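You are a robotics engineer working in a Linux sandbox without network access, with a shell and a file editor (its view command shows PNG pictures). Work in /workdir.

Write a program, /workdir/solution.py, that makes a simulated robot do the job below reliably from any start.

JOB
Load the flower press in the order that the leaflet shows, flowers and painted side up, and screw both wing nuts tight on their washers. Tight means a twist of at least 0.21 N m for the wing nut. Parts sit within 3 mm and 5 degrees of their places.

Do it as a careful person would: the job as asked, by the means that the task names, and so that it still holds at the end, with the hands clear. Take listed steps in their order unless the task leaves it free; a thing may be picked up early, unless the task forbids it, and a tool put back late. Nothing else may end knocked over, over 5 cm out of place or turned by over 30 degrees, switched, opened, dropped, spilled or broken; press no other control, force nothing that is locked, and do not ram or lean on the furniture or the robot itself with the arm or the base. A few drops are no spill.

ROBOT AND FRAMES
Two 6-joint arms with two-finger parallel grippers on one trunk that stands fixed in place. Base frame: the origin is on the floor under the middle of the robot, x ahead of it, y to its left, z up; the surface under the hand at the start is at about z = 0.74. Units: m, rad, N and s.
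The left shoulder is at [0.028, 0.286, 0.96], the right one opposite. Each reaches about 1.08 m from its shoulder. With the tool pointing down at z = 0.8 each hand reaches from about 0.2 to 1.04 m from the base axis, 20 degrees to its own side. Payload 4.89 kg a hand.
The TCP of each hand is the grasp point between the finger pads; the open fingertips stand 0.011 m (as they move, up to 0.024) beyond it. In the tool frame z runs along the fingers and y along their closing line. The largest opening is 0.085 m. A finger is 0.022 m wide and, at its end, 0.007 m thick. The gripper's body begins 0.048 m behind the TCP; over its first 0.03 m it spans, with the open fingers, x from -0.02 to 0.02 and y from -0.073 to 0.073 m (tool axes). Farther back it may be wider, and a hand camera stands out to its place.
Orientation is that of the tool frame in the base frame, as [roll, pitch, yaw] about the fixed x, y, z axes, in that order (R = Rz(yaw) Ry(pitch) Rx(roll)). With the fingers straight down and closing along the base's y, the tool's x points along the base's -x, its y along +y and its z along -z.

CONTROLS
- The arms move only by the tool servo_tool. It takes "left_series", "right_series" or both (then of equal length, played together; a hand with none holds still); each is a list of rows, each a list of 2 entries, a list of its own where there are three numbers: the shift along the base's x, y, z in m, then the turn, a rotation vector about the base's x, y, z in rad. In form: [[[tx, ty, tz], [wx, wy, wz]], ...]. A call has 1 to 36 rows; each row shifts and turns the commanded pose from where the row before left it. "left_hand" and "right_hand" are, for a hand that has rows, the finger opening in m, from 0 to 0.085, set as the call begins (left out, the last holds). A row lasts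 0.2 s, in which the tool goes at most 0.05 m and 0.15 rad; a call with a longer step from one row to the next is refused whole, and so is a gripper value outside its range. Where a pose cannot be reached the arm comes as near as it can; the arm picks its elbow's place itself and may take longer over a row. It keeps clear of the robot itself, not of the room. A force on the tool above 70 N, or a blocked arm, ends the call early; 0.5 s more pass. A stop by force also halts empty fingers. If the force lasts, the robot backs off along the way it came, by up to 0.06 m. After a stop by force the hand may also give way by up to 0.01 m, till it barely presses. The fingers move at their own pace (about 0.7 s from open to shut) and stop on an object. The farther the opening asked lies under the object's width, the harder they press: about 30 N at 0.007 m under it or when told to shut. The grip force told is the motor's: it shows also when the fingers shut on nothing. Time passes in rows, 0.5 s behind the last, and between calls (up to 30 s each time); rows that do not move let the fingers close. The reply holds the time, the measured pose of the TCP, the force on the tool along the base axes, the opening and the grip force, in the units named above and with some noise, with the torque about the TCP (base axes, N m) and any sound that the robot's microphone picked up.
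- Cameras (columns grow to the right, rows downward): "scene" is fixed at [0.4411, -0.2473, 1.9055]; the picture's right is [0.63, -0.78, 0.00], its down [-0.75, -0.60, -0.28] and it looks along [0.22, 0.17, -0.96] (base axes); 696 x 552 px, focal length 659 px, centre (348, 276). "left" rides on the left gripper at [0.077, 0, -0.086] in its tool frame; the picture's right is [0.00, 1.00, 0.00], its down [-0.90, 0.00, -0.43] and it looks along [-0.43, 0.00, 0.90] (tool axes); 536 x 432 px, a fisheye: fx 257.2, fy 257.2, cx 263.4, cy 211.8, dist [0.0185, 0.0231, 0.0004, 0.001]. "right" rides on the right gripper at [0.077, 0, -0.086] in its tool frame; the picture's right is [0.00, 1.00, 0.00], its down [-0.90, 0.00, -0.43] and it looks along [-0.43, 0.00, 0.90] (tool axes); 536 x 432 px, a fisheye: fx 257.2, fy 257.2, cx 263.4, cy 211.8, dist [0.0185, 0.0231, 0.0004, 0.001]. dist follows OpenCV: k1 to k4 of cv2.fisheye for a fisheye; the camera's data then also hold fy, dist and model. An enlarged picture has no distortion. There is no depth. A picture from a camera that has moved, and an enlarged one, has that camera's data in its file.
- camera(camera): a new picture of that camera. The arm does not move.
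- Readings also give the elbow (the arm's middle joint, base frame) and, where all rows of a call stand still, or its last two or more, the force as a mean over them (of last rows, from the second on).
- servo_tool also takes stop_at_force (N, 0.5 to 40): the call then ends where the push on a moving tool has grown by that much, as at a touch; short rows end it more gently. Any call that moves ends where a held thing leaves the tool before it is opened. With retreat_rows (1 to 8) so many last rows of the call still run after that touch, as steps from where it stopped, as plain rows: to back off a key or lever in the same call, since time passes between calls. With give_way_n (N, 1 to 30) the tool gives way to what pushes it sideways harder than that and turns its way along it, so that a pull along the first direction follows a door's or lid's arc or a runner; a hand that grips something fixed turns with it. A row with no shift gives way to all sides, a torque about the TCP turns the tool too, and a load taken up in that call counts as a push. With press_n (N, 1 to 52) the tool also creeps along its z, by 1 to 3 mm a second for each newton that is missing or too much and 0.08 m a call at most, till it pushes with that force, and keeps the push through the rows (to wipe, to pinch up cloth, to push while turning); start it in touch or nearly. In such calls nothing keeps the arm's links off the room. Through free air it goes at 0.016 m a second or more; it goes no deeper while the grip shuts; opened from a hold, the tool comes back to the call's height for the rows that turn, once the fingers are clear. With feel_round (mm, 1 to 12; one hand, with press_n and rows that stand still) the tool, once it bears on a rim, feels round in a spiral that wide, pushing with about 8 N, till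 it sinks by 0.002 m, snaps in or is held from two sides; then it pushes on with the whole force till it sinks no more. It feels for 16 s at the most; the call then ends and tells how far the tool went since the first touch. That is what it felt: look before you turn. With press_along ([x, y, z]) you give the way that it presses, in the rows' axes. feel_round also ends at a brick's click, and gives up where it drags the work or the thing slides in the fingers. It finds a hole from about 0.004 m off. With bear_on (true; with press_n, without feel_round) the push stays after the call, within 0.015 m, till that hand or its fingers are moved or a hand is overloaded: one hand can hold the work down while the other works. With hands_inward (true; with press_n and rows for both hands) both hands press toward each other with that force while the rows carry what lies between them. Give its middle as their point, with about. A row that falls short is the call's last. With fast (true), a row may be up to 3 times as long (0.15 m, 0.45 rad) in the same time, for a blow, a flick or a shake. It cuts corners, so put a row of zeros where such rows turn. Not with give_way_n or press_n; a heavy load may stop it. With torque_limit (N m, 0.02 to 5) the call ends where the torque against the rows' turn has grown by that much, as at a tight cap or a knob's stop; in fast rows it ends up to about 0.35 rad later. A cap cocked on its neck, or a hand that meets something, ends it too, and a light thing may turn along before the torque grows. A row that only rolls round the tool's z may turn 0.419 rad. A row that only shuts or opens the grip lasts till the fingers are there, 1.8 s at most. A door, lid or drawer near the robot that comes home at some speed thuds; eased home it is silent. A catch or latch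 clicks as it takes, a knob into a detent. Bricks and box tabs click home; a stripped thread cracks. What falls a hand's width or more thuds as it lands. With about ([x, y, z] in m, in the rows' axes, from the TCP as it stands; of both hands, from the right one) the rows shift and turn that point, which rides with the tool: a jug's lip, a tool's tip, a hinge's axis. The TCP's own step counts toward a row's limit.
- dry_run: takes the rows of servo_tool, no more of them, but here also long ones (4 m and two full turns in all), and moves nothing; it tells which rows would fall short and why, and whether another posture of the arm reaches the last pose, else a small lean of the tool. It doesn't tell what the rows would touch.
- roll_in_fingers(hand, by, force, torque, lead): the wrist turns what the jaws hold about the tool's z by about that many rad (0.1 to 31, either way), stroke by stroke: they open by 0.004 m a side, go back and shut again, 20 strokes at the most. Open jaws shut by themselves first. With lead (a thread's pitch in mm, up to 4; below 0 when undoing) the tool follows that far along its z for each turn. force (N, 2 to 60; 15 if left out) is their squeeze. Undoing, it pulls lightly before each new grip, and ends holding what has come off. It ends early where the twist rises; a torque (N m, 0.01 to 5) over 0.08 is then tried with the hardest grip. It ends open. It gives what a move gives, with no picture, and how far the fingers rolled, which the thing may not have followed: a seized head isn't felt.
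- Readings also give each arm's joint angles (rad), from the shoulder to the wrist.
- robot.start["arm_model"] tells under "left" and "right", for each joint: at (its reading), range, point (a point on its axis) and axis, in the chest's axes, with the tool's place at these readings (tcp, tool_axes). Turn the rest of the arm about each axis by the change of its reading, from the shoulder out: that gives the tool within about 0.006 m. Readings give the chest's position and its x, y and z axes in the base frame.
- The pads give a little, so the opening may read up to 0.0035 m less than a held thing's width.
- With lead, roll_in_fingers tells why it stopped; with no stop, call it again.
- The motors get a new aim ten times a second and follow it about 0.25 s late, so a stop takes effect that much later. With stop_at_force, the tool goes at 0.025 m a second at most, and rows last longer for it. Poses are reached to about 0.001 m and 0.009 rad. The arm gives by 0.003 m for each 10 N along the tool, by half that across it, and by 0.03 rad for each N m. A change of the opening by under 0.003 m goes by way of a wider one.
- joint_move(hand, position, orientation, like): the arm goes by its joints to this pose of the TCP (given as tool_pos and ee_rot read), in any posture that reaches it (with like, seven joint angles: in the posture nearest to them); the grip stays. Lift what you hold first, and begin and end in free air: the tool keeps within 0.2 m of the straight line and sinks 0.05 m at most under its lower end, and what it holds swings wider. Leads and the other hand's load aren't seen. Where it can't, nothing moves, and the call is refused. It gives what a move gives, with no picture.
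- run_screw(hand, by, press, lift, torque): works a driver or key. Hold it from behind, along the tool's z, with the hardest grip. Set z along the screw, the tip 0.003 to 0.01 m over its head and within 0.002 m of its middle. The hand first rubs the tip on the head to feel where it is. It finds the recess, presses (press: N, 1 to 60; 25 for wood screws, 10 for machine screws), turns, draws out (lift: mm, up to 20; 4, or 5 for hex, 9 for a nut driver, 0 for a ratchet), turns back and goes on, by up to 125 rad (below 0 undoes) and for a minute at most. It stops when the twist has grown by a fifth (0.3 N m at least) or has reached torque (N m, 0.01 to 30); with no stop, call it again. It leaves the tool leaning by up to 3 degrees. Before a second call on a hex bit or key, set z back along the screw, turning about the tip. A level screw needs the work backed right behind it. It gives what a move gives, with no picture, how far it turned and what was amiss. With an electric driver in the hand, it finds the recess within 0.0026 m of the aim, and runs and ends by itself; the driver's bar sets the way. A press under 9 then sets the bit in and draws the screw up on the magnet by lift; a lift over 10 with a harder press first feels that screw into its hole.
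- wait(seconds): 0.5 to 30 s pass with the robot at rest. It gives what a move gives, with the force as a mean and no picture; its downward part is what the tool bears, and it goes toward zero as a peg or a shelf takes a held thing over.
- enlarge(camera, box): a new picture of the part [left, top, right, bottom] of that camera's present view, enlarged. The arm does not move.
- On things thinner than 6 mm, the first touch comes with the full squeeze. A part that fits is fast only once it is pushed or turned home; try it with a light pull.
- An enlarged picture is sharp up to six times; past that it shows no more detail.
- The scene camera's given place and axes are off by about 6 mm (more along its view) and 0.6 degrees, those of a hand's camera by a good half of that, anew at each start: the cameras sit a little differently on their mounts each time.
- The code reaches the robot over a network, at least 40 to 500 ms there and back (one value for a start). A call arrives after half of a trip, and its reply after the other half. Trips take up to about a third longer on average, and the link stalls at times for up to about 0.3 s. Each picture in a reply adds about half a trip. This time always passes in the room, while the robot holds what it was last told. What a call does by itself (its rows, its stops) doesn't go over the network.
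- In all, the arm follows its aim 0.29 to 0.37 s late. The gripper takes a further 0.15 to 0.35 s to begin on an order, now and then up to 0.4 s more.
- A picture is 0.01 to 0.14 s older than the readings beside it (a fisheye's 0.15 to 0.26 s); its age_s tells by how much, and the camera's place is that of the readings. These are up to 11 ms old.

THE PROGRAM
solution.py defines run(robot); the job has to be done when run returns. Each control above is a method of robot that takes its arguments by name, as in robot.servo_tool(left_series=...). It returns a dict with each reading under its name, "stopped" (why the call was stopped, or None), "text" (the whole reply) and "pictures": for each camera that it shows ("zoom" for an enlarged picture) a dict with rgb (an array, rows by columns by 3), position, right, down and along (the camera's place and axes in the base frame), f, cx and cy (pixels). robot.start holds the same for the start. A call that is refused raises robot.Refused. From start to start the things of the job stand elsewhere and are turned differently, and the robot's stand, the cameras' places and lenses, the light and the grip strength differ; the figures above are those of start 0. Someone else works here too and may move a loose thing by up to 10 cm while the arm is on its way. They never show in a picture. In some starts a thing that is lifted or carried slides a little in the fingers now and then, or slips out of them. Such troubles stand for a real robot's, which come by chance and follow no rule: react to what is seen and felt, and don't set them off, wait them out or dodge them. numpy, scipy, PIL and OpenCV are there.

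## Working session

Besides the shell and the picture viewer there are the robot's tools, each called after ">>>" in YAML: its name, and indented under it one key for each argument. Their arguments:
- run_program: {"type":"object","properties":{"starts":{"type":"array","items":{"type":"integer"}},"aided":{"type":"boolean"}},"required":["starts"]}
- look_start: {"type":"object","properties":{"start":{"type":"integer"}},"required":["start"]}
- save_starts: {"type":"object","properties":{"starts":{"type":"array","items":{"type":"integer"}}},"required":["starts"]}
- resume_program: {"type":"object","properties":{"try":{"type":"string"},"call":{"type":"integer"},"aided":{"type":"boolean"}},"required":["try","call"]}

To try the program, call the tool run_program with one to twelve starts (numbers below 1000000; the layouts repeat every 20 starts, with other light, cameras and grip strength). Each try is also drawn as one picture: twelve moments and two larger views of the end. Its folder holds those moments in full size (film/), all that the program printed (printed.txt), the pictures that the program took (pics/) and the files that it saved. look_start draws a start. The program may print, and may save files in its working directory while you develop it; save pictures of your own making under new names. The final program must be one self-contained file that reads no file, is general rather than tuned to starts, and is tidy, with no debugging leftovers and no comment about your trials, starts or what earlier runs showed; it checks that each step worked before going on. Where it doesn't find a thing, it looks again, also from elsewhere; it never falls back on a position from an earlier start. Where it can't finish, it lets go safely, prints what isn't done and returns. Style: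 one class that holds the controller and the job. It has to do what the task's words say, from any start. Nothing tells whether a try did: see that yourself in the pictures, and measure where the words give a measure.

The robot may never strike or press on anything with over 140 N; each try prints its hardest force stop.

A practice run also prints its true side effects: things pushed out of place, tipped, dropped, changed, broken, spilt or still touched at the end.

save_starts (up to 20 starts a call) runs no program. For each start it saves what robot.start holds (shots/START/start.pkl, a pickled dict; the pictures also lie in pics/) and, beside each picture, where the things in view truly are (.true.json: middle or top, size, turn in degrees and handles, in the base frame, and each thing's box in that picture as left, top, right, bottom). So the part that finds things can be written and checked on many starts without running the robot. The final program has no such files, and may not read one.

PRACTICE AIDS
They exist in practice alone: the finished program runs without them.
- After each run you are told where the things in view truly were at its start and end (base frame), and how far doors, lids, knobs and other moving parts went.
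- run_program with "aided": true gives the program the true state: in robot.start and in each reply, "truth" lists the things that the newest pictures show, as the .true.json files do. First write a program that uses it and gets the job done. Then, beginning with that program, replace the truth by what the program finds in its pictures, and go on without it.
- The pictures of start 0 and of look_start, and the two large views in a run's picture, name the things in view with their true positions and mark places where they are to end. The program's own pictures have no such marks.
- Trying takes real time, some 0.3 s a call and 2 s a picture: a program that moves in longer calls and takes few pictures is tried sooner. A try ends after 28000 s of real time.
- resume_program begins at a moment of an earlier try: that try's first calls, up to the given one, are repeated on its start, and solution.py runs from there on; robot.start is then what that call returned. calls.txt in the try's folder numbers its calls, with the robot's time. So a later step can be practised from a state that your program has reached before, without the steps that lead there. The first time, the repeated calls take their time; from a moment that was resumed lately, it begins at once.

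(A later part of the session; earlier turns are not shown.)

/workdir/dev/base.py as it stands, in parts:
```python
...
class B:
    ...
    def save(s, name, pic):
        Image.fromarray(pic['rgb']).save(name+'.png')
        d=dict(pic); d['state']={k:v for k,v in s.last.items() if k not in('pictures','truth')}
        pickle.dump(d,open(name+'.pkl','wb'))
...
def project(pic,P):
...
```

```bash
cd /workdir; cat > dev/v0.py <<'EOF'
import sys; sys.path.insert(0,'dev')
from base import *
from scipy.optimize import least_squares
np.set_printoptions(precision=4,suppress=True,linewidth=160)
def load(f):
    p=pickle.load(open(f,'rb')); return p
def corr(p,cal):
    R=np.c_[p['right'],p['down'],p['along']]; q=dict(p)
    q['position']=p['position']+R@cal[:3]; R=R@Rot.from_rotvec(cal[3:6]).as_matrix()
    q['right'],q['down'],q['along']=R.T; return q
def feat(rgb):
    x=rgb.astype(np.float32); return x
def search(p,P,N,reach):
    T=np.cross([0,0,1.],N)
    uv=project(p,P); t=project(p,P+T*1e-4)-uv; t/=np.linalg.norm(t,axis=1)[:,None]
    n=np.c_[t[:,1],-t[:,0]]; n*=np.sign(np.sum(n*(project(p,P+N*1e-4)-uv),1))[:,None]
    s=np.arange(-reach-2,reach+2.01,0.5)
    F=cv2.GaussianBlur(feat(p['rgb']),(0,0),0.8)
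    pr=0
    for k in (-1.5,0,1.5):
        q=(uv[:,None]+n[:,None]*s[None,:,None]+t[:,None]*k).astype(np.float32)
        pr=pr+cv2.remap(F,q[...,0],q[...,1],cv2.INTER_CUBIC)/3
    g=np.linalg.norm(pr[:,2:]-pr[:,:-2],axis=2); ss=s[1:-1]
    i=np.clip(np.argmax(g,1),1,len(ss)-2); r=np.arange(len(i))
    a,b,c=g[r,i-1],g[r,i],g[r,i+1]
    off=ss[i]+0.25*(a-c)/np.minimum(a-2*b+c,-1e-6)
    H,W=F.shape[:2]
    ok=(b>5)&(uv[:,0]>8)&(uv[:,0]<W-8)&(uv[:,1]>8)&(uv[:,1]<H-8)&(np.abs(off)<reach)
    return uv+n*off[:,None],n,ok
def rect(L,W,step=0.004,margin=0.005):
    P=[];N=[]
    for sg in (-1,1):
        for x in np.arange(-L/2+margin,L/2-margin+1e-9,step): P.append([x,sg*W/2,0]);N.append([0,sg,0])
        for y in np.arange(-W/2+margin,W/2-margin+1e-9,step/2): P.append([sg*L/2,y,0]);N.append([sg,0,0])
    return np.array(P),np.array(N,float)
if __name__=='__main__':
    V=[load(f'runs/003_start0/cal{k}.pkl') for k in range(7)]
    P0,N0=rect(0.19,0.09)
    def model(x,p):
        R=Rot.from_euler('z',x[9]).as_matrix(); P=(P0+N0*[x[10],x[11],0])@R.T+x[6:9]; N=N0@R.T
        return P,N
    x=np.r_[np.zeros(6),0.777,-0.057,0.757,np.radians(37),0,0]
    for reach in (12,8,5,3,3):
        obs=[]
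        for p in V:
            q=corr(p,x); P,N=model(x,q)
            f,n,ok=search(q,P,N,reach)
            ok&=np.sum((q['position']-P)*N,1)<0
            obs.append((f,n,ok))
        def res(x):
            return np.concatenate([np.sum((project(corr(p,x),model(x,p)[0])-f)*n,1)[ok] for p,(f,n,ok) in zip(V,obs)])
        r=least_squares(res,x,loss='cauchy',f_scale=reach/8,x_scale=0.001); x=r.x
        print(reach,x*1000,np.median(np.abs(r.fun)),len(r.fun))
    print(np.sqrt(np.diag(np.linalg.inv(r.jac.T@r.jac)))*0.2*1000)
    pickle.dump(x,open('dev/x.pkl','wb'))
    outs=[]
    u=np.array([np.cos(x[9]),np.sin(x[9]),0])
    for k in (0,1,2,3,4,5):
        for i,sg in enumerate((-1,1)):
            p=corr(load(f'runs/003_start0/cal{k}_{i}.pkl'),x); im=p['rgb'].copy()
            a=np.linspace(0,2*np.pi,17)
            c=x[6:9]+sg*0.07*u
            for z,r_ in ((0.801,0.002),(0.800,0.003),(0.758,0.003)):
                for uv in project(p,np.c_[c[0]+r_*np.cos(a),c[1]+r_*np.sin(a),np.full(17,z)]): cv2.circle(im,tuple((uv*16).astype(int).tolist()),12,(255,0,0),-1,cv2.LINE_AA,4)
            P,N=model(x,p)
            for uv in project(p,P): 
                if abs(uv).max()<1000: cv2.circle(im,tuple((uv*16).astype(int).tolist()),16,(0,255,0),-1,cv2.LINE_AA,4)
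            uv=project(p,[[c[0],c[1],0.8]])[0].astype(int)
            outs.append(cv2.resize(cv2.getRectSubPix(im,(200,200),tuple(uv.astype(float))),(330,330),interpolation=cv2.INTER_CUBIC))
    Image.fromarray(np.vstack([np.hstack(outs[r*4:r*4+4]) for r in range(3)])).save('pics/m.png')
EOF
python3 dev/v0.py
```

```text
12 [  0.5425  -4.5473   6.0777   0.8594   0.0699  -2.5937 776.344  -57.5627 755.5276 638.5083  -0.5014  -0.6158] 0.23616055166416608 1018
8 [  0.6067  -4.5353   6.0324   0.8392   0.0111  -2.8399 776.3319 -57.554  755.5251 638.4568  -0.4598  -0.6036] 0.22723974315439746 1018
5 [  0.6876  -4.4928   6.1453   1.0199  -0.4659  -2.4727 776.3282 -57.566  755.453  637.9408  -0.4717  -0.5968] 0.202089167319203 1014
3 [  0.7296  -4.4797   6.2438   0.8414  -0.772   -1.8351 776.3314 -57.5515 755.4629 637.1607  -0.5024  -0.5872] 0.18361591909608477 1020
3 [  0.7293  -4.4533   6.2401   0.961   -0.7494  -1.9593 776.3326 -57.5551 755.4672 637.3638  -0.503   -0.5922] 0.1849616018082781 1019
[0.106  0.1046 0.1023 0.4197 0.4707 0.4943 0.0241 0.0227 0.1007 0.646  0.0517 0.0285]
```

View /workdir/pics/m.png

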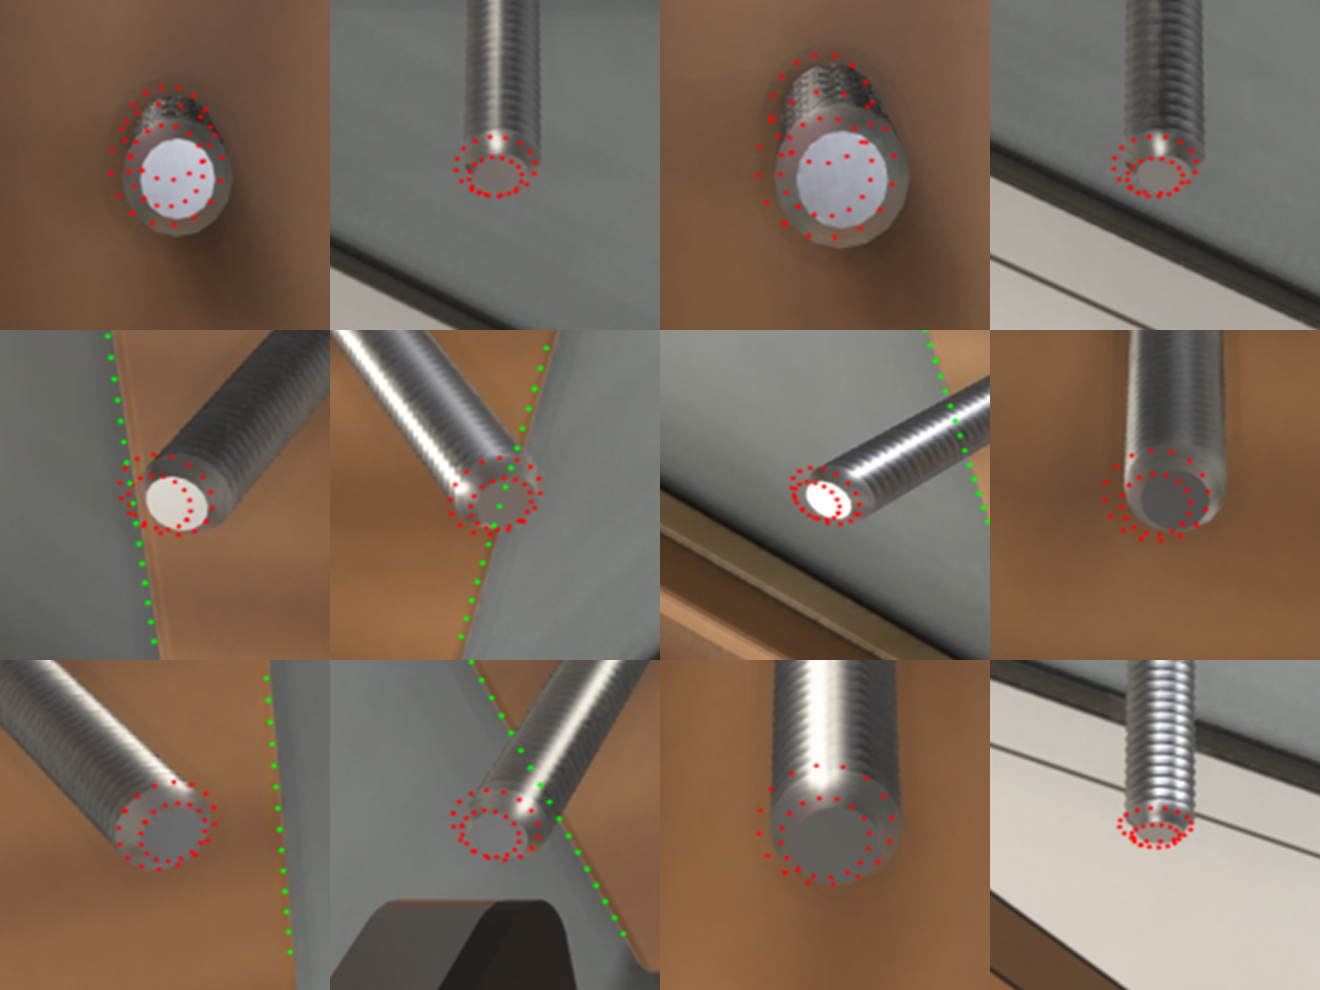

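```bash
cd /workdir; cat > dev/t1.py <<'EOF'
import sys; sys.path.insert(0,'dev')
from v0 import *
def rays(p,uv):
    x=(uv[:,0]-p['cx'])/p['f']; y=(uv[:,1]-p['cy'])/p.get('fy',p['f'])
    return np.c_[x,y,np.ones(len(x))]@np.array([p['right'],p['down'],p['along']])
pairs=[(f'runs/003_start0/cal{k}',f'runs/003_start0/cal{k}_{i}') for k in range(7) for i in (0,1)]+[('runs/003_start0/pre',f'runs/003_start0/pre_{i}') for i in (0,1)]+[('runs/002_start0/leaf0',f'runs/002_start0/leafq{i}') for i in range(4)]
for a,b in pairs:
    A=load(a+'.pkl'); Z=load(b+'.pkl')
    g=np.stack(np.meshgrid(np.arange(536.),np.arange(536.)),-1).reshape(-1,2)
    uv=project(A,A['position']+rays(Z,g)).reshape(536,536,2).astype(np.float32)
    W=cv2.remap(A['rgb'],uv[...,0],uv[...,1],cv2.INTER_CUBIC).astype(np.float32)
    z=cv2.GaussianBlur(Z['rgb'].astype(np.float32),(0,0),Z['f']/A['f']*0.8)
    W=cv2.GaussianBlur(W,(0,0),Z['f']/A['f']*0.4)
    M=np.eye(2,3,dtype=np.float32)
    cc,M=cv2.findTransformECC(z[...,0]-0.7*z[...,2],W[...,0]-0.7*W[...,2],M,cv2.MOTION_TRANSLATION)
    print(b[-8:],uv[268,268].round(),'shift in fisheye px',(M[:,2]*A['f']/Z['f']).round(2),round(cc,3),'pos diff',(Z['position']-A['position'])*1000,(Z['along']-A['along'])*1000)
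EOF
python3 dev/t1.py
```

```text
0/cal0_0 [263. 105.] shift in fisheye px [-0.63 -0.28] 0.958 pos diff [ 0.   0.  -0.1] [-0.1  0.   0. ]
0/cal0_1 [263. 303.] shift in fisheye px [-0.49 -0.75] 0.987 pos diff [ 0.   0.  -0.1] [-0.1  0.   0. ]
0/cal1_0 [265. 111.] shift in fisheye px [-0.24  0.49] 0.947 pos diff [0. 0. 0.] [0. 0. 0.]
0/cal1_1 [264. 329.] shift in fisheye px [-0.59 -0.66] 0.99 pos diff [0. 0. 0.] [0. 0. 0.]
0/cal2_0 [156. 215.] shift in fisheye px [-0.51 -0.54] 0.986 pos diff [0. 0. 0.] [0. 0. 0.]
0/cal2_1 [370. 227.] shift in fisheye px [-0.51 -0.69] 0.99 pos diff [ 0.   0.  -0.1] [0. 0. 0.]
0/cal3_0 [ 72. 213.] shift in fisheye px [-0.55 -0.58] 0.987 pos diff [0. 0. 0.] [0. 0. 0.]
0/cal3_1 [261. 222.] shift in fisheye px [-0.53 -0.43] 0.987 pos diff [ 0.   0.  -0.1] [0. 0. 0.]
0/cal4_0 [370. 195.] shift in fisheye px [-0.59 -0.33] 0.991 pos diff [0.1 0.  0. ] [0. 0. 0.]
0/cal4_1 [163. 253.] shift in fisheye px [-0.49 -0.51] 0.992 pos diff [0. 0. 0.] [0. 0. 0.]
0/cal5_0 [264. 130.] shift in fisheye px [-0.58 -0.39] 0.952 pos diff [ 0.  -0.1  0. ] [0.1 0.  0. ]
0/cal5_1 [262. 275.] shift in fisheye px [-0.72 -0.57] 0.99 pos diff [ 0.  -0.1  0. ] [0.1 0.  0. ]
0/cal6_0 [263. 138.] shift in fisheye px [-0.49 -0.59] 0.991 pos diff [0. 0. 0.] [0. 0. 0.]
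0/cal6_1 [262. 340.] shift in fisheye px [-0.53 -0.83] 0.987 pos diff [0. 0. 0.] [0.1 0.  0. ]
t0/pre_0 [263. 105.] shift in fisheye px [-0.52 -0.84] 0.833 pos diff [0. 0. 0.] [0. 0. 0.]
t0/pre_1 [264. 311.] shift in fisheye px [-0.1  -0.38] 0.969 pos diff [0. 0. 0.] [ 0.  -0.1  0. ]
0/leafq0 [172. 215.] shift in fisheye px [-1.07  0.06] 0.992 pos diff [0.  0.  0.2] [ 0.  -0.6  0.1]
0/leafq1 [331. 214.] shift in fisheye px [-0.98 -0.4 ] 0.987 pos diff [0.  0.  0.2] [ 0.  -0.6  0. ]
0/leafq2 [168. 317.] shift in fisheye px [-0.76 -0.01] 0.996 pos diff [0.  0.  0.1] [ 0.  -0.6  0. ]
0/leafq3 [334. 315.] shift in fisheye px [-0.53 -0.33] 0.993 pos diff [0.  0.  0.1] [ 0.  -0.6  0. ]
```

```bash
cd /workdir; sed -i "s/p=pickle.load(open(f,'rb')); return p/p=pickle.load(open(f,'rb')); p['cx']-=0.5; p['cy']-=0.5; return p/" dev/v0.py; python3 dev/v0.py | tail -2; cat > dev/t2.py <<'EOF'
import sys; sys.path.insert(0,'dev')
from v0 import *
import v0
x0=pickle.load(open('dev/x.pkl','rb'))
Z=[(load(f'runs/003_start0/cal{k}_{i}.pkl'),i) for k in range(7) for i in (0,1)]
a=np.linspace(0,2*np.pi,32,endpoint=False); N=np.c_[np.cos(a),np.sin(a),0*a]
u=np.array([np.cos(x0[9]),np.sin(x0[9]),0]); c=np.r_[x0[6:8],0.801]
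x=np.r_[x0[:6],c-0.07*u,c+0.07*u,0.002]
for reach in (6,4,3,2,2):
    obs=[search(corr(p,x),x[6+3*i:9+3*i]+N*x[12],N,reach) for p,i in Z]
    def res(x): return np.concatenate([np.sum((project(corr(p,x),x[6+3*i:9+3*i]+N*x[12])-f)*n,1)[ok] for (p,i),(f,n,ok) in zip(Z,obs)])
    r=least_squares(res,x,loss='cauchy',f_scale=reach/6,x_scale=0.001); x=r.x
    print(reach,x*1000,np.median(np.abs(r.fun)),len(r.fun))
d=x[9:12]-x[6:9]; print('mid',(x[6:9]+x[9:12])/2*1000,'pitch',np.linalg.norm(d),'yaw',np.arctan2(d[1],d[0]))
xb=x
# base outline with the camera fixed by the bolts
V=[load(f'runs/003_start0/cal{k}.pkl') for k in range(7)]
P0,N0=rect(0.19,0.09)
def fchroma(rgb):
    l=np.log(rgb.astype(np.float32)+6); return np.dstack([(l[...,0]-l[...,2])*100]*3)
def fdiff(rgb):
    l=rgb.astype(np.float32); return np.dstack([(l[...,0]-l[...,2])]*3)
for name,ft in (('rgb',v0.feat),('logchroma',fchroma),('diff',fdiff)):
  v0.feat=ft
  for nm,VV in (('fish',V),('zoom',[p for p,i in Z])):
    def model(y):
        R=Rot.from_euler('z',y[3]).as_matrix(); return (P0+N0*[y[4],y[5],0])@R.T+y[:3],N0@R.T
    y=np.r_[x0[6:10],0,0]
    for reach in (8,5,3,3):
        obs=[]
        for p in VV:
            q=corr(p,xb); P,Nn=model(y); f,n,ok=search(q,P,Nn,reach*(2 if nm=='zoom' else 1)); ok&=np.sum((q['position']-P)*Nn,1)<0; obs.append((q,f,n,ok))
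        r=least_squares(lambda y:np.concatenate([np.sum((project(q,model(y)[0])-f)*n,1)[ok] for q,f,n,ok in obs]),y,loss='cauchy',f_scale=reach/8,x_scale=0.001); y=r.x
    print(name,nm,y*1000,np.median(np.abs(r.fun)),len(r.fun))
pickle.dump(xb,open('dev/xb.pkl','wb'))
EOF
python3 dev/t2.py
```

```text
3 [  0.612   -4.4924   6.2499   2.7061  -2.1927  -1.9143 776.3385 -57.5649 755.4798 637.4463  -0.5071  -0.5888] 0.18177446308712494 1019
[0.1048 0.1043 0.102  0.4237 0.4661 0.4895 0.024  0.0226 0.1    0.6423 0.0516 0.0286]
6 [ -0.0071  -5.0133   6.3709   0.2138   0.3085  -3.2769 720.3673 -99.0191 800.3703 832.5223 -15.6717 800.2701   1.9371] 0.5774054304016185 291
4 [ -0.1286  -4.7359   6.5216   1.9502   0.641   -3.8738 720.4859 -99.0427 800.3521 832.5108 -15.723  800.0753   1.9803] 0.3264100907202133 360
3 [ -0.0966  -4.7314   6.5784   1.9579   0.4369  -3.8089 720.5039 -99.0229 800.3481 832.4935 -15.744  800.0621   1.9785] 0.31952937794364056 360
2 [ -0.0587  -4.8191   6.657    1.4523   0.2178  -3.7322 720.5167 -99.0048 800.3157 832.475  -15.7554 800.0515   1.9772] 0.2538240574713493 342
2 [ -0.0468  -4.8723   6.6757   1.1443   0.169   -3.6889 720.5163 -98.9991 800.3018 832.4727 -15.7551 800.0529   1.9772] 0.23154852340719012 337
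mid [776.4945 -57.3771 800.1774] pitch 0.13951295062408087 yaw 0.6393535299444739
rgb fish [776.4412 -57.6884 755.4078 639.8481  -0.6834  -0.6732] 0.19573165608943266 1020
rgb zoom [776.2333 -57.5345 755.655  640.5635  -0.8713  -0.599 ] 0.6142739650135773 424
logchroma fish [776.4932 -57.5565 754.5921 639.543   -0.1276  -0.1232] 0.16862513314960254 1027
logchroma zoom [776.2296 -57.4754 755.5075 640.9884  -0.7725  -0.5476] 0.4354203103014147 431
diff fish [776.4664 -57.5858 754.9779 639.527   -0.3561  -0.3704] 0.1247666254586196 1027
diff zoom [776.2517 -57.4583 755.4012 640.1503  -0.6452  -0.4652] 0.42913096446650023 433
```

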